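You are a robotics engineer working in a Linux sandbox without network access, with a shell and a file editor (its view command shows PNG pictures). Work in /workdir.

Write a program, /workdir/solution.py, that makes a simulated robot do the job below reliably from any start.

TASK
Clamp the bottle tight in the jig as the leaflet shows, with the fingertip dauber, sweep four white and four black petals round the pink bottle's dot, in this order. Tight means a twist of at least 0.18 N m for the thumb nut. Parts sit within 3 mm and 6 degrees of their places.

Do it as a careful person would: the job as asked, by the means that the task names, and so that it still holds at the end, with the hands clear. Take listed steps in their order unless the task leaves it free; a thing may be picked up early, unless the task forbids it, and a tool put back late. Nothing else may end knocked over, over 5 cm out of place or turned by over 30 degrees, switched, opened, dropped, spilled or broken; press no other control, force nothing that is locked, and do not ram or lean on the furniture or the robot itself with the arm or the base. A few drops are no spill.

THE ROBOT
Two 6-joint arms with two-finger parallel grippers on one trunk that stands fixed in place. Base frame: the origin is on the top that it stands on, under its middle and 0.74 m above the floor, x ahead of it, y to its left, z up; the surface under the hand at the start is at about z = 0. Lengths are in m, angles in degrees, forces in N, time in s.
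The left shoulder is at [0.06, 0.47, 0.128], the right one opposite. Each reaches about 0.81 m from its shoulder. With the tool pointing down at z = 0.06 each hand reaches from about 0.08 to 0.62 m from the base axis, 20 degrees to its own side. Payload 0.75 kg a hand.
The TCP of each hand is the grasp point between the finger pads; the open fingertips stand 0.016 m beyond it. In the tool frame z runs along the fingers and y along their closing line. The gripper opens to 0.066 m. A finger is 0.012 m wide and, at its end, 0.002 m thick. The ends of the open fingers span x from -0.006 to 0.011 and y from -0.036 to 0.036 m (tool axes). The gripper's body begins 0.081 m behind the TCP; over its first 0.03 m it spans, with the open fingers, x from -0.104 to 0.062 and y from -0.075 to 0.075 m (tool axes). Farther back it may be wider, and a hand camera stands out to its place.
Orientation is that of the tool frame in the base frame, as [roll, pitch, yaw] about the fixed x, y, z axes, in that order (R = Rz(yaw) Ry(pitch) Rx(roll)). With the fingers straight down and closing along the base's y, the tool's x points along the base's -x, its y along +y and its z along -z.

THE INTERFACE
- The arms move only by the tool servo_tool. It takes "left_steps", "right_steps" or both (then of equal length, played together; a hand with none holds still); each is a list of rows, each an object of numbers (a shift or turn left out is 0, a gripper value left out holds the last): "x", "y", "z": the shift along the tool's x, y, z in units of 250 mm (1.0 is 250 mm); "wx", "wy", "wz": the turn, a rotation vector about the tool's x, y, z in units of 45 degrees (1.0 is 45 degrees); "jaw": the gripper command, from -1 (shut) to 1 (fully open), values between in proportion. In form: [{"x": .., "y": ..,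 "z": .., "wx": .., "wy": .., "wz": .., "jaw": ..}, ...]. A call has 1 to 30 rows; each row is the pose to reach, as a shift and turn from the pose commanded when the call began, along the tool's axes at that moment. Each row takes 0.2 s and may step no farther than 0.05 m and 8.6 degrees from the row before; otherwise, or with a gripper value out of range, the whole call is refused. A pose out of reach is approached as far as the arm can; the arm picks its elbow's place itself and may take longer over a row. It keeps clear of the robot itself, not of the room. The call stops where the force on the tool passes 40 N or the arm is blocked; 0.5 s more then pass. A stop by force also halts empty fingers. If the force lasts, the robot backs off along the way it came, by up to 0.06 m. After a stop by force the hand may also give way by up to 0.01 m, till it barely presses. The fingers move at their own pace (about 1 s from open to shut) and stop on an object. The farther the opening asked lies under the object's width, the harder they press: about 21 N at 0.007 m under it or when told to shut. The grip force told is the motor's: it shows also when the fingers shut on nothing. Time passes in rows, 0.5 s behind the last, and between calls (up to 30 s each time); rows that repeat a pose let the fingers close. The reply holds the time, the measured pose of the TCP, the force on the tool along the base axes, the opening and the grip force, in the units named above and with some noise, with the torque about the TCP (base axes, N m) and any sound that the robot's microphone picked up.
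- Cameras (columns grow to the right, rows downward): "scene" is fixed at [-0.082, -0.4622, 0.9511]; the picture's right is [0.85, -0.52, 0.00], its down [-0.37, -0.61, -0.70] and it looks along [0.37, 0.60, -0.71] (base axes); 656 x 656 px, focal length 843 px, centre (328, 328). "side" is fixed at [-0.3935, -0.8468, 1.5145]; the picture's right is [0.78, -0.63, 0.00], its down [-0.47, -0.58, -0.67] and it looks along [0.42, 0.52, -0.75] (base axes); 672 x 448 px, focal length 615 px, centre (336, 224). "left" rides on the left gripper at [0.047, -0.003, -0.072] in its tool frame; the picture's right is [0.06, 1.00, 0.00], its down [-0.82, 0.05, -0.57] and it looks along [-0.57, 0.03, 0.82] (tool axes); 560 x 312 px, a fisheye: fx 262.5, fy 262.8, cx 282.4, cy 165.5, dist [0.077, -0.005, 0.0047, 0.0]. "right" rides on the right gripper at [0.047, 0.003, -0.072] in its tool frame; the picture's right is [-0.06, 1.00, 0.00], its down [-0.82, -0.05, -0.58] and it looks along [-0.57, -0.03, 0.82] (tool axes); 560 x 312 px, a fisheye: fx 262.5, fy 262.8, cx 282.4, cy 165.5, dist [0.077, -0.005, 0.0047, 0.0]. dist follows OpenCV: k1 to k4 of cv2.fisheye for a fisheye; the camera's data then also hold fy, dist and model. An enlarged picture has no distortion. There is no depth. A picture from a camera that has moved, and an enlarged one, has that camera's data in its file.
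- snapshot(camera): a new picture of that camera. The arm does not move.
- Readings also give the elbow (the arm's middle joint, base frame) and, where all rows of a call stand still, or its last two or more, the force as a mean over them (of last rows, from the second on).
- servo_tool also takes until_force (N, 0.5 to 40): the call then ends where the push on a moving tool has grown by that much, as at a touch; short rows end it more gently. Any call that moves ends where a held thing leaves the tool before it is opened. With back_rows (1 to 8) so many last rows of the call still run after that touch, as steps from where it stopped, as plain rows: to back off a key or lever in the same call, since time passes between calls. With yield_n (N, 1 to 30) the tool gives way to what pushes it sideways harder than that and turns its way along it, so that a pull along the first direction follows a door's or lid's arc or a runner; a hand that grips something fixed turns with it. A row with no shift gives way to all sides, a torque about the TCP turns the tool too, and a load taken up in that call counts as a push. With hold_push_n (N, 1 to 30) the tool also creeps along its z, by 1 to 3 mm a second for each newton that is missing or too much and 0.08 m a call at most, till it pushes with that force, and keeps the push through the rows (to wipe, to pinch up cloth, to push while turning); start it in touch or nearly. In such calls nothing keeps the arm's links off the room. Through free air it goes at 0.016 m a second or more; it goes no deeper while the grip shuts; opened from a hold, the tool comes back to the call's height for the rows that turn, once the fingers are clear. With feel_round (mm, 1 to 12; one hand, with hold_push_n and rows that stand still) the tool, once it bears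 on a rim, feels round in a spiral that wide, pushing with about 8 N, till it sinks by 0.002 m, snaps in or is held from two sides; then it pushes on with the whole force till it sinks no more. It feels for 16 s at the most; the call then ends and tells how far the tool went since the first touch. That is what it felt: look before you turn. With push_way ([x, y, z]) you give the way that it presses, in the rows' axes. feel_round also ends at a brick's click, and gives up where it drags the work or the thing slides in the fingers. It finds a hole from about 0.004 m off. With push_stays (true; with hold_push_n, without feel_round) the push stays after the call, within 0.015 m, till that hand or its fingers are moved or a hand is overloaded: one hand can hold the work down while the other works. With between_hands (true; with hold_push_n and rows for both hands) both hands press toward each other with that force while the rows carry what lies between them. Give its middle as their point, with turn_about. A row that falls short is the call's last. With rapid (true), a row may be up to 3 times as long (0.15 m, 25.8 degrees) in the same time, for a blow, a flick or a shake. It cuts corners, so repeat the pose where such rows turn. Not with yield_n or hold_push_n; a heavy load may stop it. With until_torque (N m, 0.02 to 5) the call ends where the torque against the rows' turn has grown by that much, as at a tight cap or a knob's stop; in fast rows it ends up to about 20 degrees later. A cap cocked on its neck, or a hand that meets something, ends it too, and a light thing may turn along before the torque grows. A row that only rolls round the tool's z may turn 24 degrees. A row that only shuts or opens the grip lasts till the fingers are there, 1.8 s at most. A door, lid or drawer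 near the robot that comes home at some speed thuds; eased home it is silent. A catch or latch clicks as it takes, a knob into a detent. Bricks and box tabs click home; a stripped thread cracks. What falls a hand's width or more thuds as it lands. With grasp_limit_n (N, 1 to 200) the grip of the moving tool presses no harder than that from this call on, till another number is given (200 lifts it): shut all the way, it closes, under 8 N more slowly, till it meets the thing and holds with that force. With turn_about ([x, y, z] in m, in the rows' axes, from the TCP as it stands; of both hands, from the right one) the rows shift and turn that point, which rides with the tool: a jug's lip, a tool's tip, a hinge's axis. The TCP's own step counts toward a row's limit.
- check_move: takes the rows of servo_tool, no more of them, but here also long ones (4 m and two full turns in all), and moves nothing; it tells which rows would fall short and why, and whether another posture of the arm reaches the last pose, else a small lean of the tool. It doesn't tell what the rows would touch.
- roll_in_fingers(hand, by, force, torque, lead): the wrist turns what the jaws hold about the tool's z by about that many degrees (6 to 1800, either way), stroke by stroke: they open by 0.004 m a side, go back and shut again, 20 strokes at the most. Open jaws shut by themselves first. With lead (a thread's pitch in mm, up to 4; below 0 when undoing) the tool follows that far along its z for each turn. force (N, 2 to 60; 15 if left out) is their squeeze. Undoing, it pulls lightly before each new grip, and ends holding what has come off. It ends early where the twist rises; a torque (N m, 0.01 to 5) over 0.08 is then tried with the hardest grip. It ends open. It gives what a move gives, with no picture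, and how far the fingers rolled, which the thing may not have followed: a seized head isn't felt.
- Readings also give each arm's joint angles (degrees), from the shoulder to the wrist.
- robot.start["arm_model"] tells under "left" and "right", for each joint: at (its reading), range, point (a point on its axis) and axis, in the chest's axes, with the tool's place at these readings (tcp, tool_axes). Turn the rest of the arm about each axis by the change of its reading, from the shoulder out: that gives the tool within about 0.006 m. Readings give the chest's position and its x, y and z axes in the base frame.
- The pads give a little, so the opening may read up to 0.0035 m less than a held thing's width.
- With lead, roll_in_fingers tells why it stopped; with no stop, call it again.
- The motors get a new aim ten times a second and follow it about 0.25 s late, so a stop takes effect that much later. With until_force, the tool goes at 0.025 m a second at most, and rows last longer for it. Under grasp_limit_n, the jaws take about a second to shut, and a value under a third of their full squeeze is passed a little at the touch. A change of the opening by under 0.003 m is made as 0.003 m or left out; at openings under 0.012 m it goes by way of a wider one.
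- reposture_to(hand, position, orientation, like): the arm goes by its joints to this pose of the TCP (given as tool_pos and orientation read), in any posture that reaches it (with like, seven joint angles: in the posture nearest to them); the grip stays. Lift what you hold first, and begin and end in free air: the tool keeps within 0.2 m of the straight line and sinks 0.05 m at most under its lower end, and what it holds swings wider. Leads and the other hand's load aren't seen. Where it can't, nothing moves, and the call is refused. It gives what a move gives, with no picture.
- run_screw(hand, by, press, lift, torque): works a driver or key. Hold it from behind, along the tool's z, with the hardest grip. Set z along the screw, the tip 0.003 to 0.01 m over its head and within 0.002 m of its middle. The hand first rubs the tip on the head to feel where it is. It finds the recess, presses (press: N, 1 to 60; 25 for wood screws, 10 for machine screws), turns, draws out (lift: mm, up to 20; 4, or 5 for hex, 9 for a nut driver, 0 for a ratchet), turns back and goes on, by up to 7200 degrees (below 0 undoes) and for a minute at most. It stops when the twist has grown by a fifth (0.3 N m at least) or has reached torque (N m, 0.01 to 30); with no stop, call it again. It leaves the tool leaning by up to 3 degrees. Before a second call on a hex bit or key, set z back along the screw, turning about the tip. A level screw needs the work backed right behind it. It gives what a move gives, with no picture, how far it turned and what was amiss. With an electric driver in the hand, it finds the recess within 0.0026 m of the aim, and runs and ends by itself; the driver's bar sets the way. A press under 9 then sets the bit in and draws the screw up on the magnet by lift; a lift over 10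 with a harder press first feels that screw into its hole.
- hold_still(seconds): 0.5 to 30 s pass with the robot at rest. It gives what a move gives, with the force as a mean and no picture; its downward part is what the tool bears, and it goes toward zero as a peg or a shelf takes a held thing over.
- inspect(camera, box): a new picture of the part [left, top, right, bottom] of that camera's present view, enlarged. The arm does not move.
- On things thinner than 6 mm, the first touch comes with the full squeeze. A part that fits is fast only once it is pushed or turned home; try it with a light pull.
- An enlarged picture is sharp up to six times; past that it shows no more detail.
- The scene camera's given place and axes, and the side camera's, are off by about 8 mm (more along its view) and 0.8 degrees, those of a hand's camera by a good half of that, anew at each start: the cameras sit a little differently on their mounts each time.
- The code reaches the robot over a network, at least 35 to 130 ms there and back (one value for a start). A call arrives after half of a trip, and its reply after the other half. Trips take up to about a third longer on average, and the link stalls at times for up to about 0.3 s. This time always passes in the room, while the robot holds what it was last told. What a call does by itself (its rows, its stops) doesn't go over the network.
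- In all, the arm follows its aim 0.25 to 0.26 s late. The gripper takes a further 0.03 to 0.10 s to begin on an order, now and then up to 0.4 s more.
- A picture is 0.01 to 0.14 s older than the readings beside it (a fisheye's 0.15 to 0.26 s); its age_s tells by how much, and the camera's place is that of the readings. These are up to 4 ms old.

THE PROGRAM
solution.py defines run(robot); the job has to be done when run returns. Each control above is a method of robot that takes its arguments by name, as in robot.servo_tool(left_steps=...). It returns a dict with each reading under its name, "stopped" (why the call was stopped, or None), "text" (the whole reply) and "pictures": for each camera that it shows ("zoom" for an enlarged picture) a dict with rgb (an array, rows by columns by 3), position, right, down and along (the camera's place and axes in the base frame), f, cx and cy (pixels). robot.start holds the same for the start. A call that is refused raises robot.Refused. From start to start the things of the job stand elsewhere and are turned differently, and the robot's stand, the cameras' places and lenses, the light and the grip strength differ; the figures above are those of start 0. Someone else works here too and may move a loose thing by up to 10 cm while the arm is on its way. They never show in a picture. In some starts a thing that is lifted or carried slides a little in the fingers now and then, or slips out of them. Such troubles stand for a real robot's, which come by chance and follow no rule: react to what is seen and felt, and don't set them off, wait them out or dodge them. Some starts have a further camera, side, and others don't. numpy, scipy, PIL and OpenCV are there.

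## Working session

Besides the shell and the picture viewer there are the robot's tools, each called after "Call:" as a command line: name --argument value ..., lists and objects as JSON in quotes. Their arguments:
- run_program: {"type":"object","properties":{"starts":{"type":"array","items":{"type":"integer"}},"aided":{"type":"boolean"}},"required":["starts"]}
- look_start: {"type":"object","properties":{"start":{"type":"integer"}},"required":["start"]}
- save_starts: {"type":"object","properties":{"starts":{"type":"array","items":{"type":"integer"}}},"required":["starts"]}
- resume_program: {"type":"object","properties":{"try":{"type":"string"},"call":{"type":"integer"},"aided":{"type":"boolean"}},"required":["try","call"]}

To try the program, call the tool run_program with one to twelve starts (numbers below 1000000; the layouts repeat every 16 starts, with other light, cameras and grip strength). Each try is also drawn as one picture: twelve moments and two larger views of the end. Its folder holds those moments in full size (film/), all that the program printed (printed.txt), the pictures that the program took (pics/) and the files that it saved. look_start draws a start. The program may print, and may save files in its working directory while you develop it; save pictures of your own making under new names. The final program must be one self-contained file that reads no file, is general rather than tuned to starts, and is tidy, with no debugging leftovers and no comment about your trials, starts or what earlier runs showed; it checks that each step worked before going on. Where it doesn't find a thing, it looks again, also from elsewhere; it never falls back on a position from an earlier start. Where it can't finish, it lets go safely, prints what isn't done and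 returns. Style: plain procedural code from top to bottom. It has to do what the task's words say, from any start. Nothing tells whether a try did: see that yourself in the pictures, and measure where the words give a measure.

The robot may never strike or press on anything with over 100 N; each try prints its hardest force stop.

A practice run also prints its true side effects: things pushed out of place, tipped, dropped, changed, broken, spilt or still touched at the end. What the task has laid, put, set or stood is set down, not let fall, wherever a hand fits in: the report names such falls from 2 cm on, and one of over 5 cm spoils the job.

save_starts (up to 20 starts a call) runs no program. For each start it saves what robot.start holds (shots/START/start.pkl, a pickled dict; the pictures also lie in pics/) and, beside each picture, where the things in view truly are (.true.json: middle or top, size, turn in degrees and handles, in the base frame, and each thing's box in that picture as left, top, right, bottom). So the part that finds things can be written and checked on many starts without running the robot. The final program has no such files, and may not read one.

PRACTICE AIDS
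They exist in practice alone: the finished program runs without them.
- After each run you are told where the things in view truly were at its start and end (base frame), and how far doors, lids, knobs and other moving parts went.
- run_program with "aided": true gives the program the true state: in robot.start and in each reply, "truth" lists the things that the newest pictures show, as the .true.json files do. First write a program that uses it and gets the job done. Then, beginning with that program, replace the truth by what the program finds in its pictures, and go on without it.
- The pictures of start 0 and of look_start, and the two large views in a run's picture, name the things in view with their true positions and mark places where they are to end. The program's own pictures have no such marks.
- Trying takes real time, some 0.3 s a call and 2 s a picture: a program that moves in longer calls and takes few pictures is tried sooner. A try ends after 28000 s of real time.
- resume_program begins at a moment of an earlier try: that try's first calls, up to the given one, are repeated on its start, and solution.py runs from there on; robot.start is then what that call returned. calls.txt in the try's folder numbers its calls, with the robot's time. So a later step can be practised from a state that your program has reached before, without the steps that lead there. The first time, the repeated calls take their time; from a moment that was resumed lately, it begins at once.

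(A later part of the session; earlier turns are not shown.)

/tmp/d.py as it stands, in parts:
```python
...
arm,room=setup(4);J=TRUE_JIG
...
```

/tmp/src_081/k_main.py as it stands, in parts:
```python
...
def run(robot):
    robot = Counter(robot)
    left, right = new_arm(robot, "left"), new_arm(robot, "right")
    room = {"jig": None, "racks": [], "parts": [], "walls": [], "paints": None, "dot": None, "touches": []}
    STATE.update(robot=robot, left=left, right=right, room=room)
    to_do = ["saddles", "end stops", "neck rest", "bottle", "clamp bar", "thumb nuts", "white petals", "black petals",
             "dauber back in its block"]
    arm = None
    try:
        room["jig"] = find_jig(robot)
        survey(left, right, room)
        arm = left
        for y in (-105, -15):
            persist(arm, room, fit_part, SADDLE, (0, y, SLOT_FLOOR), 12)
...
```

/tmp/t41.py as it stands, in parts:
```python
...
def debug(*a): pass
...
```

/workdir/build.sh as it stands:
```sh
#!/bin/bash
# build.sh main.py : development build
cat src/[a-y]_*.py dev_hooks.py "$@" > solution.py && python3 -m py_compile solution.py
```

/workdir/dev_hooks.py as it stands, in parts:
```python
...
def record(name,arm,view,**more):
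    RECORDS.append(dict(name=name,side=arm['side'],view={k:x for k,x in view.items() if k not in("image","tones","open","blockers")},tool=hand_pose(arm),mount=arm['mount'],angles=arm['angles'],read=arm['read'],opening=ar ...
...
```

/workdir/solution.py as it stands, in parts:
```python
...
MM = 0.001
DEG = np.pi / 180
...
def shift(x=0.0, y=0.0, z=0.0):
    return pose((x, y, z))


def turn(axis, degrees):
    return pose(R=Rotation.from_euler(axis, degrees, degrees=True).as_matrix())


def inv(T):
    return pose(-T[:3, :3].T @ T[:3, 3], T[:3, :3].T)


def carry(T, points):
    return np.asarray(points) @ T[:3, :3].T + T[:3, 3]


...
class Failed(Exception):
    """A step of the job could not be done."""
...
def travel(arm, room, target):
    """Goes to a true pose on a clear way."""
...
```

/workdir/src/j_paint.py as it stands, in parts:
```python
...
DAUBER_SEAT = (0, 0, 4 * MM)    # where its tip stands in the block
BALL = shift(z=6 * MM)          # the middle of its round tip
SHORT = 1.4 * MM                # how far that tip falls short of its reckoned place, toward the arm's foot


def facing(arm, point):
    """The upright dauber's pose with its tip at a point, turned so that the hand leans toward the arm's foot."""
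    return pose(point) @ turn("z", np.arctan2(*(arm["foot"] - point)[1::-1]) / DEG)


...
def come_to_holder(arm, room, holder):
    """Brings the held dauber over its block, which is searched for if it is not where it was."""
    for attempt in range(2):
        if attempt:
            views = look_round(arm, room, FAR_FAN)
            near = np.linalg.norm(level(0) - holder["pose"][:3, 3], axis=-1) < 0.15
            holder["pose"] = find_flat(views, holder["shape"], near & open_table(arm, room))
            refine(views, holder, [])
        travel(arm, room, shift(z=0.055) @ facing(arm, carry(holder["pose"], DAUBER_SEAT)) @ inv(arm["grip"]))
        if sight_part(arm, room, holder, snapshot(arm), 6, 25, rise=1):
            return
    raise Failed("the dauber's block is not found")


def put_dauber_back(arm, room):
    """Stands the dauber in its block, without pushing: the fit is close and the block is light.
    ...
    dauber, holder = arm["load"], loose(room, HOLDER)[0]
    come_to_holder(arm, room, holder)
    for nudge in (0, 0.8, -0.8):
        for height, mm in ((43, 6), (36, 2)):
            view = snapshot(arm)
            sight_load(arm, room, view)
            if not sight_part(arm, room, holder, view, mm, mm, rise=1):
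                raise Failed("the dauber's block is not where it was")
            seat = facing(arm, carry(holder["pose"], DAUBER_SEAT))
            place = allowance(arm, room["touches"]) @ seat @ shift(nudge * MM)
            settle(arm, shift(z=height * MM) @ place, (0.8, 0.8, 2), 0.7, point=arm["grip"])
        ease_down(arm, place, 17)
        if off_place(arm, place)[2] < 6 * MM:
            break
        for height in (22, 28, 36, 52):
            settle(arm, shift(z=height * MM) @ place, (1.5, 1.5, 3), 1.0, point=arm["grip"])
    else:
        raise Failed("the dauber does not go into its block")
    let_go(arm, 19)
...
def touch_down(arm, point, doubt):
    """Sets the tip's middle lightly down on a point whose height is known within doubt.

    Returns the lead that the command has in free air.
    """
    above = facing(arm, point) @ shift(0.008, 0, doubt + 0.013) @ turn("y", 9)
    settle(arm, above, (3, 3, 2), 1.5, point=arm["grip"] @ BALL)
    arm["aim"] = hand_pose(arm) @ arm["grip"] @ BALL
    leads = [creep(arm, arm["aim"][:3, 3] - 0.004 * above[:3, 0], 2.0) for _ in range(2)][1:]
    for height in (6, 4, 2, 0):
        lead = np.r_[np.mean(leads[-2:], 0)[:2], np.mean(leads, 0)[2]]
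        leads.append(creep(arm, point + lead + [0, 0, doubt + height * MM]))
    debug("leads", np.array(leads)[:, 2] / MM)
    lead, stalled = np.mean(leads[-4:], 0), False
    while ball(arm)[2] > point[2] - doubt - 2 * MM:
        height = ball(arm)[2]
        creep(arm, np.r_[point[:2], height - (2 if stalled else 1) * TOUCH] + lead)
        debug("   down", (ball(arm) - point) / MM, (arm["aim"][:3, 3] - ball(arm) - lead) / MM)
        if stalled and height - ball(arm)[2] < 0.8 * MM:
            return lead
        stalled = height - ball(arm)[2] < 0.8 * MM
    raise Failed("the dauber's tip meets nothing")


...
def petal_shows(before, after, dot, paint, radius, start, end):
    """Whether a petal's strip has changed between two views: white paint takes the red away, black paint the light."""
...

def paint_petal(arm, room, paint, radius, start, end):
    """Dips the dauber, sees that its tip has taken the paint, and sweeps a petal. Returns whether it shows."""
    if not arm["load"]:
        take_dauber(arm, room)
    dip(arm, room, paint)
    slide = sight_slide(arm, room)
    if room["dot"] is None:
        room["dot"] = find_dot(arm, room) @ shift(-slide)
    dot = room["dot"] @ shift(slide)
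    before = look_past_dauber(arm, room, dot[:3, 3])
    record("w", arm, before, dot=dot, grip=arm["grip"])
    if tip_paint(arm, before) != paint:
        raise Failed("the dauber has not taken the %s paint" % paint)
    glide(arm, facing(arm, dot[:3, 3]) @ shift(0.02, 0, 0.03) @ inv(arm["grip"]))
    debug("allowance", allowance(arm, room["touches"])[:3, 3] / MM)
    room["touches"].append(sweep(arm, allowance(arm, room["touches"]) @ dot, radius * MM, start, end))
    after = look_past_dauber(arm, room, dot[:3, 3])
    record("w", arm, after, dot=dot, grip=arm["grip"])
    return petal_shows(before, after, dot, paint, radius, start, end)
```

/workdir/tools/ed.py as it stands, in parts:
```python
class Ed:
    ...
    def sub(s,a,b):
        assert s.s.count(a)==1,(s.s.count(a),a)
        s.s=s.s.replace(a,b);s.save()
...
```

```bash
cd /workdir && python3 - <<'EOF'
import sys; sys.path.insert(0,'tools')
from ed import Ed
e=Ed('j_paint.py')
e.sub('''    above = facing(arm, point) @ shift(0.008, 0, doubt + 0.013) @ turn("y", 9)
''','''    lean = min(9, (arm["angles"][4] - 15) / 1.6)      # leaning straightens the wrist, which must stay bent
    above = facing(arm, point) @ shift(0.008, 0, doubt + 0.013) @ turn("y", lean)
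    debug("lean", lean, arm["angles"][4])
''')
e.sub('''        travel(arm, room, shift(z=0.055) @ facing(arm, carry(holder["pose"], DAUBER_SEAT)) @ inv(arm["grip"]))
''','''        seat = facing(arm, carry(holder["pose"], DAUBER_SEAT))
        travel(arm, room, seat @ shift(0.02 * attempt, 0, 0.055) @ inv(arm["grip"]))
''')
e.sub('''def paint_petal(arm, room, paint, radius, start, end):
    """Dips the dauber, sees that its tip has taken the paint, and sweeps a petal. Returns whether it shows."""
    if not arm["load"]:
''','''def tip_leaves_view(arm):
    """Whether the dauber has swivelled or slid so far in the fingers that its tip nears the picture's upper edge."""
    _, down, along = (inv(arm["mount"]) @ arm["grip"])[:3, 3]
    debug("tip angle", np.arctan2(-down, along) / DEG)
    return np.arctan2(-down, along) > TIP_IN_VIEW * DEG


def paint_petal(arm, room, paint, radius, start, end):
    """Dips the dauber, sees that its tip has taken the paint, and sweeps a petal. Returns whether it shows."""
    if arm["load"] and tip_leaves_view(arm):
        put_dauber_back(arm, room)
    if not arm["load"]:
''')
e.sub('''SHORT = 1.4 * MM                # how far that tip falls short of its reckoned place, toward the arm's foot
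''','''SHORT = 1.4 * MM                # how far that tip falls short of its reckoned place, toward the arm's foot
TIP_IN_VIEW = 28                # how many degrees the tip may lie above the camera's axis
''')
e.sub('''        raise Failed("the dauber has not taken the %s paint" % paint)
''','''        raise Failed("the dauber has not taken the %s paint" % paint)
    unswept = room["unswept"].setdefault((paint, start), before)
''')
e.sub('''    return petal_shows(before, after, dot, paint, radius, start, end)''','''    return petal_shows(unswept, after, dot, paint, radius, start, end)''')
k=Ed('k_main.py')
k.sub('''    room = {"jig": None, "racks": [], "parts": [], "walls": [], "paints": None, "dot": None, "touches": []}
''','''    room = {"jig": None, "racks": [], "parts": [], "walls": [],
            "paints": None, "dot": None, "touches": [], "unswept": {}}
''')
EOF
diff -r /tmp/src_081 src; grep -n "^def with_tones" -A12 src/*.py; ls /tmp/*.py /tmp/*main* 2>/dev/null | head -50; tail -30 runs/080*/solution.py 2>/dev/null | head -60; ls runs | tail -24
```

```text
diff -r /tmp/src_081/j_paint.py src/j_paint.py
7a8
> TIP_IN_VIEW = 28                # how many degrees the tip may lie above the camera's axis
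62c63,64
<         travel(arm, room, shift(z=0.055) @ facing(arm, carry(holder["pose"], DAUBER_SEAT)) @ inv(arm["grip"]))
---
>         seat = facing(arm, carry(holder["pose"], DAUBER_SEAT))
>         travel(arm, room, seat @ shift(0.02 * attempt, 0, 0.055) @ inv(arm["grip"]))
141c143,145
<     above = facing(arm, point) @ shift(0.008, 0, doubt + 0.013) @ turn("y", 9)
---
>     lean = min(9, (arm["angles"][4] - 15) / 1.6)      # leaning straightens the wrist, which must stay bent
>     above = facing(arm, point) @ shift(0.008, 0, doubt + 0.013) @ turn("y", lean)
>     debug("lean", lean, arm["angles"][4])
298a303,309
> def tip_leaves_view(arm):
>     """Whether the dauber has swivelled or slid so far in the fingers that its tip nears the picture's upper edge."""
>     _, down, along = (inv(arm["mount"]) @ arm["grip"])[:3, 3]
>     debug("tip angle", np.arctan2(-down, along) / DEG)
>     return np.arctan2(-down, along) > TIP_IN_VIEW * DEG
> 
> 
300a312,313
>     if arm["load"] and tip_leaves_view(arm):
>         put_dauber_back(arm, room)
311a325
>     unswept = room["unswept"].setdefault((paint, start), before)
317c331
<     return petal_shows(before, after, dot, paint, radius, start, end)
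---
>     return petal_shows(unswept, after, dot, paint, radius, start, end)
diff -r /tmp/src_081/k_main.py src/k_main.py
84c84,85
<     room = {"jig": None, "racks": [], "parts": [], "walls": [], "paints": None, "dot": None, "touches": []}
---
>     room = {"jig": None, "racks": [], "parts": [], "walls": [],
>             "paints": None, "dot": None, "touches": [], "unswept": {}}
src/g_survey.py:16:def with_tones(arm, view):
src/g_survey.py-17-    """Adds to a hand camera's view where it truly was, what the hand hides, and its colours beside the wood's."""
src/g_survey.py-18-    view["camera"], view["blockers"] = hand_pose(arm) @ arm["mount"], own_blockers(arm, hand_pose(arm))
src/g_survey.py-19-    for blocker in view["blockers"]:
src/g_survey.py-20-        blot(view, view["open"], blocker)
src/g_survey.py-21-    tones = view["image"] @ np.float32([[1 / 3, 1, 0], [1 / 3, -1, 1], [1 / 3, 0, -1]])
src/g_survey.py-22-    warm = (view["open"] > 0) & (tones[..., 2] > 0) & (np.abs(tones[..., 1] + tones[..., 2] - 0.6) < 0.3)
src/g_survey.py-23-    view["tones"] = tones - np.median(tones[warm], 0)
src/g_survey.py-24-    return view
src/g_survey.py-25-
src/g_survey.py-26-
src/g_survey.py-27-def of_colour(view, colour):
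src/g_survey.py-28-    """How surely, from 0 to 1, each pixel lies within a colour's ranges."""
/tmp/b.py
/tmp/bp.py
/tmp/c.py
/tmp/c2.py
/tmp/c3.py
/tmp/c4.py
/tmp/c5.py
/tmp/common.py
/tmp/d.py
/tmp/e.py
/tmp/e1.py
/tmp/e2.py
/tmp/e3.py
/tmp/e66.py
/tmp/final.py
/tmp/final_059.py
/tmp/final_before.py
/tmp/j1.py
/tmp/l.py
/tmp/ls_rec.py
/tmp/o1.py
/tmp/o2.py
/tmp/o3.py
/tmp/o4.py
/tmp/o5.py
/tmp/o6.py
/tmp/p.py
/tmp/p1.py
/tmp/p2.py
/tmp/p3.py
/tmp/pet.py
/tmp/r1.py
/tmp/r2.py
/tmp/r3.py
/tmp/r4.py
/tmp/reach.py
/tmp/reach2.py
/tmp/rr.py
/tmp/solution_046.py
/tmp/solution_081.py
/tmp/swiv.py
/tmp/swiv2.py
/tmp/t.py
/tmp/t1.py
/tmp/t10.py
/tmp/t11.py
/tmp/t12.py
/tmp/t13.py
/tmp/t14.py
/tmp/t15.py
NAMES={'bottle saddle':SADDLE,'end stop':STOP,'neck rest':REST,'clamp bar':BAR,'thumb nut':NUT,'pink bottle':BOTTLE}
TRUE_JIG=shift(0.275,0.11)
def truth_room(robot,room):
    F=room['jig']['pose']@inv(TRUE_JIG)
    room['parts']=[]
    for t in robot.start['truth']:
        if t['name'] in NAMES:
            k=NAMES[t['name']]
            T=shift(t['centre'][0],t['centre'][1],t['foot_top_z'][0])@turn('z',t['yaw']+90) if k is not BOTTLE else shift(*t['centre'])@turn('z',-90)
            room['parts'].append({**placed(k['shape'],F@T),'kind':k})
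    room['fixtures']=[room['jig'],placed(rack_shape(),F@shift(0.43,0.41))]
    room['walls']=[placed(shape([],[block((-600,900),(622,900),(-10,900)),block((-600,900),(575,900),(250,900)),solid([(x,y,z) for x,z in((530,0),(610,270),(900,0),(900,270)) for y in(-600,340)]),solid([(x,y,z) for x,z in((580,0),(630,270),(900,0),(900,270)) for y in(340,700)])]),F)]
def survey_views(arm,room):
    for bearing,radius,lean in((-2,0.27,25),(-22,0.27,25),(-42,0.27,25),(-62,0.27,25),(-82,0.27,25),(-50,0.42,10),(-28,0.42,10),(-5,0.40,10)):
        T=pose(arm['foot']+arm['errors'][10:]*MM)@turn('z',bearing)@shift(radius,0,0.25)@turn('y',lean)@DOWN
        travel(arm,room,T); record('survey',arm,snapshot(arm))
def where(room,T): return gap(room['jig']['pose'],T)
def truth(robot,name,camera='side'):
    if 'truth' not in robot.start: return
    p=robot.snapshot(camera=camera if camera in robot.start['pictures'] else 'scene');print('   TRUTH',[(t['centre'],t['yaw'],t['tilt']) for t in p['truth'] if name in t['name'] and (name!='nut' or t['centre'][2]>.02)])
def run(robot):
    import glob
    t=robot.start['t']
    best=min(((abs(float(l.split()[-1])-t),d,l.split()[1]) for d in glob.glob('/workdir/runs/074_start*') for l in open(d+'/log.txt') if l.startswith('=====') and 'put_dauber_back attempt 0' in l))
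    print(best)
    robot,left,right,room=resume(robot,'%s/state_%02d.pkl'%(best[1],int(best[2])))
    try:
        persist(right,room,put_dauber_back); persist(right,room,go_home)
    except Failed as f: print('Stopped',f)
    finally: finish(robot)
074_start116
074_start159
074_start200
074_start201
074_start202
074_start203
075_start203
076_start203
077_start106
078_start200
079_start203
080_start106
081_start1008
081_start1025
081_start1042
081_start1059
081_start1076
081_start1093
081_start1110
081_start1127
081_start1144
081_start1161
081_start1178
081_start1195
```

```bash
cd /workdir && python3 tools/strip.py /tmp/final.py && printf 'TIP_IN_VIEW = 24.5\n' > /tmp/low.py && ./build.sh tools/common.py /tmp/low.py && tail -3 solution.py
```

```text
shadows z in shift
shadows x in shift
shadows z in rectangle
shadows z in ring
shadows x in ring
shadows z in plate_edges
shadows x in plate_edges
shadows z in block
shadows x in block
shadows z in slab
shadows x in slab
shadows x in jig_shape
shadows z in stop_shape
shadows x in stop_shape
shadows x in rest_shape
shadows x in bar_shape
shadows ends in bottle_shape
shadows x in holder_shape
shadows z in project
shadows x in project
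shadows ends in hidden
shadows z in finger_solids
shadows x in finger_solids
shadows z in finger_edges
shadows x in finger_edges
shadows tilt in sight_part
shadows z in level
shadows z in find_walls
shadows x in find_walls
shadows tilt in find_posture
shadows z in find_parts
shadows x in find_paints
shadows z in grip_pose
shadows x in grip_pose
shadows z in righting_grips
shadows x in righting_grips
shadows z in plan_grasp
shadows x in plan_grasp
shadows tilt in laid
shadows tilt in lay_bottle
shadows x in run
2376 lines; longest 120 over 130: 0
    if 'truth' not in robot.start: return
    p=robot.snapshot(camera=camera if camera in robot.start['pictures'] else 'scene');print('   TRUTH',[(t['centre'],t['yaw'],t['tilt']) for t in p['truth'] if name in t['name'] and (name!='nut' or t['centre'][2]>.02)])
TIP_IN_VIEW = 24.5
```

Call:
run_program --starts '[1042,203,60,1178]'

```text
start 1042: the program ran to its end; ended at 2156 s after 1893 calls; force stops 0; side effects: none; picture: runs/083_start1042/film.png
truly, at the start (base frame, m): bottle saddle middle [0.284, 0.468, 0.023], turned 129.0 degrees; end stop middle [0.43, 0.485, 0.043], turned -90.0 degrees; bottle saddle middle [0.357, 0.154, 0.023], turned 157.0 degrees; end stop middle [0.43, 0.385, 0.043], turned -90.0 degrees; neck rest middle [0.202, 0.376, 0.037], turned 78.0 degrees; clamp bar middle [0.388, 0.556, 0.007], turned -24.0 degrees; pink bottle middle [0.43, 0.1, 0.04], turned 0.0 degrees; thumb nut middle [0.339, 0.364, 0.009], turned 77.0 degrees; thumb nut middle [0.318, 0.53, 0.009], turned -18.0 degrees; fingertip dauber middle [0.432, -0.125, 0.05], turned -90.0 degrees; drying rack middle [0.28, -0.285, 0.014], turned -90.0 degrees; resin palette middle [0.442, -0.254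, 0.008], turned 99.0 degrees; drying rack leaflet middle [0.624, -0.335, 0.133], turned -90.0 degrees
truly, at the end (base frame, m): bottle saddle middle [0.275, 0.005, 0.029], turned 90.0 degrees; end stop middle [0.275, -0.045, 0.045], turned -90.0 degrees; bottle saddle middle [0.275, 0.095, 0.029], turned 90.0 degrees; end stop middle [0.275, 0.264, 0.045], turned -91.0 degrees; neck rest middle [0.275, 0.2, 0.055], turned 90.0 degrees; clamp bar middle [0.275, 0.2, 0.099], turned -90.0 degrees; pink bottle middle [0.275, 0.111, 0.073], turned 0.0 degrees; thumb nut middle [0.239, 0.2, 0.115], turned 61.0 degrees; thumb nut middle [0.311, 0.2, 0.115], turned -133.0 degrees; fingertip dauber middle [0.431, -0.124, 0.05], turned -90.0 degrees; drying rack middle [0.28, -0.285, 0.014], turned -90.0 degrees; resin palette middle [0.44, -0.254, 0.008], turned 100.0 degrees; drying rack leaflet middle [0.624, -0.335, 0.133], turned -90.0 degrees

start 203: the program ran to its end; ended at 1767 s after 1480 calls; force stops 0; side effects: none; picture: runs/083_start203/film.png
truly, at the start (base frame, m): bottle saddle middle [0.509, 0.554, 0.023], turned -126.0 degrees; end stop middle [0.43, 0.485, 0.043], turned -90.0 degrees; bottle saddle middle [0.276, 0.453, 0.023], turned 148.0 degrees; end stop middle [0.43, 0.385, 0.043], turned -90.0 degrees; neck rest middle [0.33, 0.314, 0.037], turned 25.0 degrees; clamp bar middle [0.08, 0.225, 0.007], turned -15.0 degrees; pink bottle middle [0.43, 0.1, 0.04], turned 0.0 degrees; thumb nut middle [0.418, 0.275, 0.009], turned 76.0 degrees; thumb nut middle [0.212, 0.525, 0.009], turned 169.0 degrees; fingertip dauber middle [0.432, -0.125, 0.05], turned -90.0 degrees; drying rack middle [0.28, -0.285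, 0.014], turned -90.0 degrees; resin palette middle [0.447, -0.266, 0.008], turned 112.0 degrees; drying rack leaflet middle [0.624, -0.335, 0.133], turned -90.0 degrees
truly, at the end (base frame, m): bottle saddle middle [0.275, 0.095, 0.029], turned 90.0 degrees; end stop middle [0.275, -0.046, 0.045], turned -90.0 degrees; bottle saddle middle [0.275, 0.005, 0.029], turned 90.0 degrees; end stop middle [0.275, 0.265, 0.045], turned -90.0 degrees; neck rest middle [0.275, 0.199, 0.055], turned 90.0 degrees; clamp bar middle [0.275, 0.2, 0.099], turned 90.0 degrees; pink bottle middle [0.275, 0.111, 0.073], turned 0.0 degrees; thumb nut middle [0.311, 0.2, 0.115], turned 64.0 degrees; thumb nut middle [0.239, 0.2, 0.115], turned 110.0 degrees; fingertip dauber middle [0.427, -0.126, 0.05], turned -94.0 degrees; drying rack middle [0.28, -0.285, 0.014], turned -90.0 degrees; resin palette middle [0.452, -0.263, 0.008], turned 111.0 degrees; drying rack leaflet middle [0.624, -0.335, 0.133], turned -90.0 degrees

start 60: the program ran to its end; ended at 1903 s after 1516 calls; force stops 0; side effects: none; picture: runs/083_start60/film.png
truly, at the start (base frame, m): bottle saddle middle [0.423, 0.564, 0.023], turned -116.0 degrees; end stop middle [0.43, 0.485, 0.043], turned -90.0 degrees; bottle saddle middle [0.259, 0.381, 0.023], turned -17.0 degrees; end stop middle [0.43, 0.385, 0.043], turned -90.0 degrees; neck rest middle [0.351, 0.299, 0.037], turned -112.0 degrees; clamp bar middle [0.316, 0.535, 0.007], turned -94.0 degrees; pink bottle middle [0.43, 0.1, 0.04], turned 0.0 degrees; thumb nut middle [0.258, 0.476, 0.009], turned 143.0 degrees; thumb nut middle [0.354, 0.102, 0.009], turned -43.0 degrees; fingertip dauber middle [0.432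, -0.125, 0.05], turned -90.0 degrees; drying rack middle [0.28, -0.285, 0.014], turned -90.0 degrees; resin palette middle [0.424, -0.28, 0.008], turned 89.0 degrees; drying rack leaflet middle [0.624, -0.335, 0.133], turned -90.0 degrees
truly, at the end (base frame, m): bottle saddle middle [0.275, 0.095, 0.029], turned 90.0 degrees; end stop middle [0.275, -0.045, 0.045], turned -90.0 degrees; bottle saddle middle [0.275, 0.005, 0.029], turned 90.0 degrees; end stop middle [0.275, 0.264, 0.045], turned -91.0 degrees; neck rest middle [0.275, 0.2, 0.055], turned -90.0 degrees; clamp bar middle [0.275, 0.2, 0.099], turned -90.0 degrees; pink bottle middle [0.275, 0.11, 0.073], turned 0.0 degrees; thumb nut middle [0.239, 0.2, 0.115], turned 47.0 degrees; thumb nut middle [0.311, 0.2, 0.115], turned 129.0 degrees; fingertip dauber middle [0.428, -0.126, 0.05], turned -91.0 degrees; drying rack middle [0.28, -0.285, 0.014], turned -90.0 degrees; resin palette middle [0.425, -0.276, 0.008], turned 89.0 degrees; drying rack leaflet middle [0.624, -0.335, 0.133], turned -90.0 degrees

start 1178: the program ran to its end; ended at 1675 s after 1403 calls; force stops 0; side effects: none; picture: runs/083_start1178/film.png
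truly, at the start (base frame, m): bottle saddle middle [0.312, 0.414, 0.023], turned 21.0 degrees; end stop middle [0.43, 0.485, 0.043], turned -90.0 degrees; bottle saddle middle [0.146, 0.332, 0.023], turned -2.0 degrees; end stop middle [0.43, 0.385, 0.043], turned -90.0 degrees; neck rest middle [0.37, 0.556, 0.037], turned -18.0 degrees; clamp bar middle [0.455, 0.57, 0.007], turned -131.0 degrees; pink bottle middle [0.43, 0.1, 0.04], turned 0.0 degrees; thumb nut middle [0.243, 0.563, 0.009], turned 66.0 degrees; thumb nut middle [0.3, 0.337, 0.009], turned 48.0 degrees; fingertip dauber middle [0.432, -0.125, 0.05], turned -90.0 degrees; drying rack middle [0.28, -0.285, 0.014], turned -90.0 degrees; resin palette middle [0.433, -0.262, 0.008], turned 104.0 degrees; drying rack leaflet middle [0.624, -0.335, 0.133], turned -90.0 degrees; jig leaflet middle [0.61, 0.108, 0.133], turned -93.0 degrees
truly, at the end (base frame, m): bottle saddle middle [0.275, 0.005, 0.029], turned 90.0 degrees; end stop middle [0.275, -0.044, 0.045], turned -90.0 degrees; bottle saddle middle [0.275, 0.095, 0.029], turned 90.0 degrees; end stop middle [0.275, 0.264, 0.045], turned -90.0 degrees; neck rest middle [0.276, 0.2, 0.055], turned -89.0 degrees; clamp bar middle [0.275, 0.2, 0.099], turned -90.0 degrees; pink bottle middle [0.275, 0.11, 0.073], turned 0.0 degrees; thumb nut middle [0.311, 0.2, 0.115], turned 98.0 degrees; thumb nut middle [0.239, 0.2, 0.115], turned -3.0 degrees; fingertip dauber middle [0.431, -0.124, 0.05], turned -93.0 degrees; drying rack middle [0.28, -0.285, 0.014], turned -90.0 degrees; resin palette middle [0.435, -0.258, 0.008], turned 104.0 degrees; drying rack leaflet middle [0.624, -0.335, 0.133], turned -90.0 degrees; jig leaflet middle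 [0.61, 0.108, 0.133], turned -93.0 degrees
```

```bash
cd /workdir && cp /tmp/final.py solution.py; for r in runs/083_*; do echo == $r; grep "=====\|Trouble\|tip angle\|^lean\|hardly\|clamped\|Stopped\|^eased\|petal change" $r/log.txt | awk '/find_tools/{p=1} p||/Trouble/' | cut -c1-120 | sed 's/\(\.[0-9][0-9]\)[0-9]*/\1/g'; done
```

```text
== runs/083_start1042
===== 20 find_tools attempt 0 call 932 t 1178.3
===== 21 paint_petal white 15.3 -5 95 attempt 0 call 942 t 1190.8
lean 9 35.7
lean 9 60.7
petal change 0.22 -0.13
===== 22 paint_petal white 15.3 185 85 attempt 0 call 1006 t 1269.9
tip angle 24.92
eased [-1.46  0.24  0.43 -0.33  0.54 -0.19] [-1.7 -1.5 10.7]
lean 9 38.7
lean 9 65.0
petal change 0.00 -0.12
===== 23 paint_petal white 15.3 175 275 attempt 0 call 1158 t 1419.1
tip angle 24.79
eased [-1.38  0.29  0.33 -0.03  0.14 -0.23] [-3.5 -3.1 13.9]
lean 9 42.3
lean 9 68.1
petal change 0.01 -0.14
===== 24 paint_petal white 15.3 5 -95 attempt 0 call 1291 t 1553.4
tip angle 24.44
lean 9 36.7
lean 9 60.6
petal change -0.01 -0.12
===== 25 paint_petal black 13.3 -50 50 attempt 0 call 1343 t 1610.0
tip angle 24.77
eased [-0.81 -0.2  -0.3  -0.04  0.16  0.05] [-1.6 -0.5 11.6]
lean 9 34.9
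lean 9 59.9
petal change -0.30 -0.00
===== 26 paint_petal black 13.3 130 230 attempt 0 call 1476 t 1744.1
tip angle 24.76
eased [-0.83  0.41 16.01  0.08  0.11 -0.23] [0.1 0.4 8.1]
eased [-1.1   0.89 -0.66  0.28  0.26 -0.09] [0.1 0.3 8.4]
lean 9 34.3
lean 9 58.8
petal change -0.32 -0.00
===== 27 paint_petal black 13.3 140 40 attempt 0 call 1671 t 1926.4
tip angle 25.42
eased [-0.86 -0.06  0.31 -0.07  0.3  -0.03] [-1.5  0.3  9.9]
lean 9 44.7
lean 9 69.9
petal change -0.28 -0.00
===== 28 paint_petal black 13.3 220 320 attempt 0 call 1795 t 2053.6
tip angle 24.04
lean 9 38.2
lean 9 62.5
petal change -0.45 -0.04
===== 29 put_dauber_back attempt 0 call 1845 t 2107.8
eased [-0.67  0.49  0.8   0.    0.28 -0.4 ] [-2.2 -1.3 12.8]
===== 30 go_home attempt 0 call 1892 t 2150.6
The bottle is clamped and the petals are painted.
===== END call 1893 t 2155.9
== runs/083_start1178
===== 20 find_tools attempt 0 call 893 t 1128.6
===== 21 paint_petal white 15.3 -5 95 attempt 0 call 903 t 1141.2
lean 9 33.5
lean 9 58.9
petal change 0.21 -0.16
===== 22 paint_petal white 15.3 185 85 attempt 0 call 966 t 1219.1
tip angle 22.29
lean 9 33.4
lean 9 59.2
petal change 7.99e-05 -0.13
===== 23 paint_petal white 15.3 175 275 attempt 0 call 1015 t 1273.5
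tip angle 22.52
lean 9 32.6
lean 9 57.9
petal change -0.00 -0.15
===== 24 paint_petal white 15.3 5 -95 attempt 0 call 1063 t 1326.7
tip angle 23.00
lean 9 32.0
lean 9 57.4
petal change -0.03 -0.12
===== 25 paint_petal black 13.3 -50 50 attempt 0 call 1116 t 1383.9
tip angle 23.01
lean 9 32.5
lean 9 55.9
petal change -0.37 -0.00
===== 26 paint_petal black 13.3 130 230 attempt 0 call 1169 t 1440.0
tip angle 23.17
lean 9 32.4
lean 9 56.5
petal change -0.30 0.00
===== 27 paint_petal black 13.3 140 40 attempt 0 call 1219 t 1493.0
tip angle 23.85
lean 9 32.0
lean 9 56.6
petal change -0.30 -0.00
===== 28 paint_petal black 13.3 220 320 attempt 0 call 1267 t 1545.0
tip angle 24.01
lean 9 31.4
lean 9 55.9
petal change -0.39 -0.00
===== 29 put_dauber_back attempt 0 call 1316 t 1598.0
eased [-0.61  0.11  0.32  0.16 -0.25 -0.26] [-0.9 -1.1  9.8]
===== 30 go_home attempt 0 call 1402 t 1669.9
The bottle is clamped and the petals are painted.
===== END call 1403 t 1675.2
== runs/083_start203
Trouble: the thumb nut is not where it was
Trouble: the thumb nut does not sit right
===== 22 find_tools attempt 0 call 957 t 1211.7
===== 23 paint_petal white 15.3 -5 95 attempt 0 call 967 t 1224.2
lean 9 33.5
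lean 9 58.2
petal change 0.22 -0.14
===== 24 paint_petal white 15.3 185 85 attempt 0 call 1038 t 1307.8
tip angle 20.32
lean 9 33.4
lean 9 57.8
petal change 0.05 -0.12
===== 25 paint_petal white 15.3 175 275 attempt 0 call 1090 t 1364.3
tip angle 20.36
lean 9 32.7
lean 9 57.9
petal change 0.00 -0.15
===== 26 paint_petal white 15.3 5 -95 attempt 0 call 1140 t 1419.6
tip angle 21.09
lean 9 32.8
lean 9 57.7
petal change -0.04 -0.10
===== 27 paint_petal black 13.3 -50 50 attempt 0 call 1193 t 1477.0
tip angle 21.82
lean 9 32.5
lean 9 56.7
petal change -0.34 -0.00
===== 28 paint_petal black 13.3 130 230 attempt 0 call 1245 t 1532.2
tip angle 22.01
lean 9 32.1
lean 9 56.1
petal change -0.31 -0.01
===== 29 paint_petal black 13.3 140 40 attempt 0 call 1299 t 1588.6
tip angle 22.46
lean 9 31.2
lean 9 55.8
petal change -0.26 -0.00
===== 30 paint_petal black 13.3 220 320 attempt 0 call 1351 t 1644.0
tip angle 22.85
lean 9 29.7
lean 9 55.2
petal change -0.33 -0.06
===== 31 put_dauber_back attempt 0 call 1405 t 1700.8
eased [-1.88  0.21  0.77  0.34  0.71 -0.08] [-4.5 -4.1  9.9]
===== 32 go_home attempt 0 call 1479 t 1762.4
The bottle is clamped and the petals are painted.
===== END call 1480 t 1767.5
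== runs/083_start60
===== 20 find_tools attempt 0 call 926 t 1251.1
===== 21 paint_petal white 15.3 -5 95 attempt 0 call 936 t 1264.3
lean 9 36.5
lean 9 60.5
petal change 0.23 -0.15
===== 22 paint_petal white 15.3 185 85 attempt 0 call 1002 t 1346.7
tip angle 20.90
lean 9 36.5
lean 9 61.0
petal change -0.00 -0.11
===== 23 paint_petal white 15.3 175 275 attempt 0 call 1056 t 1407.3
tip angle 22.94
lean 9 30.4
lean 9 52.7
petal change 0.01 -0.14
===== 24 paint_petal white 15.3 5 -95 attempt 0 call 1107 t 1465.4
tip angle 23.93
lean 8.31 28.3
lean 9 52.0
petal change -0.00 -0.10
===== 25 paint_petal black 13.3 -50 50 attempt 0 call 1159 t 1524.9
tip angle 24.03
lean 8.43 28.5
lean 9 51.4
petal change -0.35 -0.00
===== 26 paint_petal black 13.3 130 230 attempt 0 call 1213 t 1585.1
tip angle 24.69
eased [-1.85  0.92  0.39  0.03  0.58 -0.07] [-3.1 -0.8  9.9]
lean 9 33.1
lean 9 57.8
petal change -0.34 -0.01
===== 27 paint_petal black 13.3 140 40 attempt 0 call 1346 t 1722.6
tip angle 21.61
lean 9 32.8
lean 9 57.5
petal change -0.31 -0.00
===== 28 paint_petal black 13.3 220 320 attempt 0 call 1397 t 1780.0
tip angle 21.74
lean 9 32.8
lean 9 56.1
petal change -0.39 -0.05
===== 29 put_dauber_back attempt 0 call 1446 t 1835.8
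eased [-0.34  1.08  0.45 -0.13  0.2  -0.05] [-2.8 -2.2  9.6]
===== 30 go_home attempt 0 call 1515 t 1897.5
The bottle is clamped and the petals are painted.
===== END call 1516 t 1902.9
```

```bash
cd /workdir && grep -B24 -A22 "does not sit right" runs/083_start203/log.txt | grep -v "^   \[k" | cut -c1-170; grep -B6 -A3 "is not where it was" runs/083_start203/log.txt | cut -c1-170; for r in runs/083_*; do grep -i "twist\|tight\|torque" $r/log.txt | tail -8 | cut -c1-140; echo; done
```

```text
way with 4 vias; gaps [20.   20.   14.45 20.   20.   20.  ]
load match 0.89 of 72 [ 0.21 -0.06 -0.53 -0.27 -2.28 -0.03] thumb nut tinge 1.00
jig match 0.99 of 95 [-0.36 -0.18 -0.79  0.03 -0.04  0.03]
hold 0.12308389830472549 [ 0.18 -0.01 -0.98] [ 1.71 -0.23 21.67]
load match 0.88 of 72 [-0.15  0.06  0.16 -0.07  0.62 -0.02] thumb nut tinge 1.00
jig match 0.98 of 94 [-0.14 -0.29 -0.37 -0.07  0.    0.1 ]
eased [-0.08  0.31  0.61 -0.11  0.15  0.18] [ 3.9 -4.  11.2]
      located 0.85 of 72
      located 0.84 of 76
load match 0.85 of 72 [-0.81 -0.04  0.44 -0.13  1.82 -0.02] thumb nut tinge 1.00
jig match 1.00 of 92 [-0.17 -0.06 -0.04 -0.01 -0.   -0.18]
seen [-0.77  0.4   0.02 -0.28 -1.67  0.33]
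jig match 0.98 of 98 [ 0.19  0.02  0.01 -0.03  0.05  0.06]
      located 0.82 of 90
      located 0.94 of 87
thumb nut match 0.94 of 87 [-2.14  0.4   2.23  1.01  6.37  0.01] thumb nut tinge 1.00
SEATED thumb nut [-2.14  0.4   2.23  1.01  6.37  0.01]
Trouble: the thumb nut does not sit right
jig match 0.97 of 169 [-0.51  0.55  0.66  0.24  0.04 -0.05]
jig match 0.92 of 211 [-0.05 -0.56  0.25 -0.05 -0.06 -0.12]
jig match 0.98 of 130 [ 0.06 -0.16 -0.66  0.05 -0.16 -0.09]
jig match 0.86 of 100 [-0.06 -0.5  -0.71  0.05 -0.11 -0.04]
jig match 0.96 of 198 [ 0.    0.3  -1.33  0.18 -0.07  0.06]
jig match 0.98 of 121 [-0.05 -0.01 -1.41  0.14 -0.12 -0.02]
jig match 0.98 of 114 [-0.33  0.43 -1.12  0.23 -0.01  0.02]
jig match 0.86 of 192 [-0.36  0.43 -0.55  0.15  0.01 -0.07]
jig match 0.83 of 66 [-0.09 -0.31 -0.26  0.24  0.02 -0.13]
jig match 1.00 of 124 [-0.5  -0.4  -0.2   0.27  0.05 -0.01]
===== 18 fit_part thumb nut (36, 90, 113) 10 attempt 2 call 826 t 1046.9
jig match 1.00 of 108 [-0.02  0.08 -0.88  0.02 -0.07  0.06]
thumb nut match 0.93 of 91 [-0.69 -0.48  0.06  0.06  0.05  0.  ] thumb nut tinge 1.00
SEATED thumb nut [-0.69 -0.48  0.06  0.06  0.05  0.  ]
===== 19 fasten  attempt 0 call 828 t 1050.6
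jig match 0.99 of 101 [-0.45 -0.2  -0.58  0.   -0.13  0.11]
thumb nut match 0.90 of 91 [-0.13  0.06 -0.32 -0.07 -0.06 -0.  ] thumb nut tinge 1.00
  rolled [-1.25 -0.21 -4.8  -0.27 -0.52 -0.  ] [-5.3  4.7 -2.2]
thumb nut match 0.91 of 91 [0.11 0.15 0.7  0.1  0.11 0.  ] thumb nut tinge 1.00
grasp [143.29 165.3  123.61] 0.4 0 (0, 0, 0)
way with 1 vias; gaps [20. 20. 20.]
thumb nut match 0.97 of 91 [ 1.2   0.2  -0.31 -0.03 -0.04 -0.  ] thumb nut tinge 1.00
   [k102]
thumb nut match 0.10 of 90 [ 0.57 -0.61 -0.33  0.02  0.02 -0.  ] thumb nut tinge 1.00
   [k103]
Trouble: the thumb nut is not where it was
way with 0 vias; gaps [20. 20.]
jig match 0.94 of 178 [-0.68  0.5   0.4   0.21  0.02 -0.02]
jig match 0.94 of 212 [-0.26 -0.99  0.25 -0.06 -0.05 -0.1 ]
stroke to -80.8 stopped in row 13 (left hand): the torque grew by the amount asked; the commanded pose is now the measured one 105.600084824
twists [0.   0.31 0.4 ]
stroke to -152.8 stopped in row 14 (left hand): the torque grew by the amount asked; the commanded pose is now the measured one 105.57078236
twists [0.   0.19 0.13 0.13 0.03 0.26 0.45]
twists [0.   0.13 0.31 0.48]

stroke to -96.7 stopped in row 12 (left hand): the torque grew by the amount asked; the commanded pose is now the measured one 105.046165755
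twists [0.   0.06 0.23 0.3  0.35]
stroke to -98.8 stopped in row 13 (left hand): the torque grew by the amount asked; the commanded pose is now the measured one 105.510273407
twists [ 0.   -0.01  0.22  0.22  0.31  0.37]
twists [0.   0.33 0.34]

stroke to -76.2 stopped in row 12 (left hand): the torque grew by the amount asked; the commanded pose is now the measured one 106.213243492
twists [0.   0.36 0.45]
stroke to -89.0 stopped in row 12 (left hand): the torque grew by the amount asked; the commanded pose is now the measured one 105.693013653
twists [0.   0.33 0.39]
twists [0.   0.49 0.49]

stroke to -134.9 stopped in row 14 (left hand): the torque grew by the amount asked; the commanded pose is now the measured one 105.16438487
twists [0.   0.36 0.38]
stroke to -113.0 stopped in row 13 (left hand): the torque grew by the amount asked; the commanded pose is now the measured one 105.25080355
twists [ 0.    0.31  0.24  0.18  0.11 -0.04  0.17  0.34  0.43]
twists [0.   0.17 0.15 0.03 0.11 0.34 0.45]
```

```bash
cd /workdir && cat src/i_nuts.py; md5sum solution.py /tmp/final.py; grep -c "debug\|record(" solution.py
```

```text
# ---------------------------------------------------------------- the thumb nuts

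WRIST_END = 160.0      # degrees either way; the last joint's angle falls as the tool turns clockwise
NUT_SEAT = 106.0
TIGHT, FIRM = 0.25, 0.32      # twists as read, in N m: the wrist's own friction adds about 0.05 to the nut's


def roll(arm, degrees, **options):
    """Turns the tool about its own axis, clockwise as seen from behind."""
    count = int(abs(degrees) / 23) + 1
    return play(arm, [{"wz": float(degrees * k / count / 45)} for k in range(1, count + 1)], **options)


def twist(arm):
    return -arm["read"][:3, 2] @ arm["reply"][arm["side"] + "_moment"]


def over_nut(arm, nut, off_axis=0.0):
    """The upright tool, turned as it is now, with its fingertips beside a nut's rim."""
    turned_nut = pose(nut["pose"][:3, 3]) @ turn("z", heading(hand_pose(arm)))
    return turned_nut @ grip_pose(3.9 - off_axis, 5.5, 0)


def regrip(arm, room, nut, wrist, off_axis=0.0):
    """Lets go of a nut on its stud, turns the wrist back to this angle well over the bar, and takes hold again."""
    set_opening(arm, 42, 2)
    settle(arm, shift(z=5 * MM) @ over_nut(arm, nut), (2, 2, 2), 1.5)
    roll(arm, arm["angles"][5] - wrist)
    debug("  rolled", gap(over_nut(arm, nut), hand_pose(arm)), arm["force"])
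    height = nut["pose"][2, 3]
    if not sight_part(arm, room, nut, snapshot(arm), 2, 0):
        raise Failed("the thumb nut is not seen on its stud")
    nut["pose"][2, 3] = (2 * height + nut["pose"][2, 3]) / 3
    settle(arm, over_nut(arm, nut, off_axis), (1, 1, 1.2), 1.0)
    debug("  gripping", gap(over_nut(arm, nut, off_axis), hand_pose(arm)), arm["force"])
    set_opening(arm, 0, 2)
    if not 23 < arm["opening"] < 31:
        raise Failed("the fingers missed the thumb nut")


def come_to_nut(arm, room, nut):
    set_opening(arm, 42, 2)
    tool = min((nut["pose"] @ turn("z", yaw) @ grip_pose(3.9, 5.5, 0) for yaw in yaws_of(nut)),
               key=lambda T: crampedness(arm, room, obstacles(arm, room, nut), T, 42))
    for height in (0.04, 0.025, 0.06):
        travel(arm, room, shift(z=height) @ tool)
        view = snapshot(arm)
        sight_jig(arm, room, view)
        if sight_part(arm, room, nut, view, 2, 0):
            break
    else:
        raise Failed("the thumb nut is not seen on its stud")
    settle(arm, shift(z=0.02) @ over_nut(arm, nut), (1.5, 1.5, 4), 1.0)
    glide(arm, over_nut(arm, nut), 8)


def run_down(arm, room, nut):
    """Turns a nut down its stud, stroke by stroke, until it bears on the clamp bar."""
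    for _ in range(14):
        regrip(arm, room, nut, WRIST_END)
        stopped = roll(arm, arm["angles"][5] + WRIST_END, hold_push_n=3, until_torque=0.08)["stopped"]
        lower = nut["pose"][2, 3] - 1.25 * MM * (WRIST_END - arm["angles"][5]) / 360
        nut["pose"][2, 3] = max(lower, (NUT_SEAT - 0.5) * MM)
        debug("stroke to", arm["angles"][5], stopped, lower / MM, arm["reply"]["t"]);truth(arm["robot"], "nut")
        if stopped and lower < (NUT_SEAT + 3) * MM:
            return
    raise Failed("a thumb nut does not run down its stud")


def tighten(arm, room, nut):
    """Turns a nut on in small steps until the twist is firm, or is tight and the fingers give."""
    for attempt in range(4):
        regrip(arm, room, nut, float(np.clip(arm["angles"][5], -90, WRIST_END)), 2.5)
        twists = [0.0]
        while len(twists) < 12 and np.mean(twists[-2:]) < FIRM:
            roll(arm, 3 if twists[-1] > 0.12 else 5)
            twists.append(twist(arm))
        debug("twists", np.array(twists));truth(arm["robot"], "nut")
        if np.convolve(twists, [0.5, 0.5]).max() >= (TIGHT if attempt else FIRM):
            return
    raise Failed("a thumb nut does not get tight")


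def fasten(arm, room, nut):
    """Runs a nut down its stud, unless it is down already, and tightens it."""
    come_to_nut(arm, room, nut)
    if not nut.get("down"):
        run_down(arm, room, nut)
        nut["down"] = True
    tighten(arm, room, nut)
    set_opening(arm, 42, 2)
    draw_back(arm, (STUD_TOP + 25) * MM)
bdc0c619d1d2a244557638a9b48f6d23  solution.py
bdc0c619d1d2a244557638a9b48f6d23  /tmp/final.py
0
```

```bash
cd /workdir && cp solution.py /tmp/solution_084.py && rm -rf /tmp/src_084 && cp -r src /tmp/src_084 && python3 -m py_compile solution.py && diff /tmp/solution_081.py solution.py
```

```text
1939a1940
> TIP_IN_VIEW = 28                # how many degrees the tip may lie above the camera's axis
1993c1994,1995
<         travel(arm, room, shift(z=0.055) @ facing(arm, carry(holder["pose"], DAUBER_SEAT)) @ inv(arm["grip"]))
---
>         seat = facing(arm, carry(holder["pose"], DAUBER_SEAT))
>         travel(arm, room, seat @ shift(0.02 * attempt, 0, 0.055) @ inv(arm["grip"]))
2072c2074,2075
<     above = facing(arm, point) @ shift(0.008, 0, doubt + 0.013) @ turn("y", 9)
---
>     lean = min(9, (arm["angles"][4] - 15) / 1.6)      # leaning straightens the wrist, which must stay bent
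>     above = facing(arm, point) @ shift(0.008, 0, doubt + 0.013) @ turn("y", lean)
2218a2222,2227
> def tip_leaves_view(arm):
>     """Whether the dauber has swivelled or slid so far in the fingers that its tip nears the picture's upper edge."""
>     _, down, along = (inv(arm["mount"]) @ arm["grip"])[:3, 3]
>     return np.arctan2(-down, along) > TIP_IN_VIEW * DEG
> 
> 
2220a2230,2231
>     if arm["load"] and tip_leaves_view(arm):
>         put_dauber_back(arm, room)
2230a2242
>     unswept = room["unswept"].setdefault((paint, start), before)
2234c2246
<     return petal_shows(before, after, dot, paint, radius, start, end)
---
>     return petal_shows(unswept, after, dot, paint, radius, start, end)
2316c2328,2329
<     room = {"jig": None, "racks": [], "parts": [], "walls": [], "paints": None, "dot": None, "touches": []}
---
>     room = {"jig": None, "racks": [], "parts": [], "walls": [],
>             "paints": None, "dot": None, "touches": [], "unswept": {}}
```

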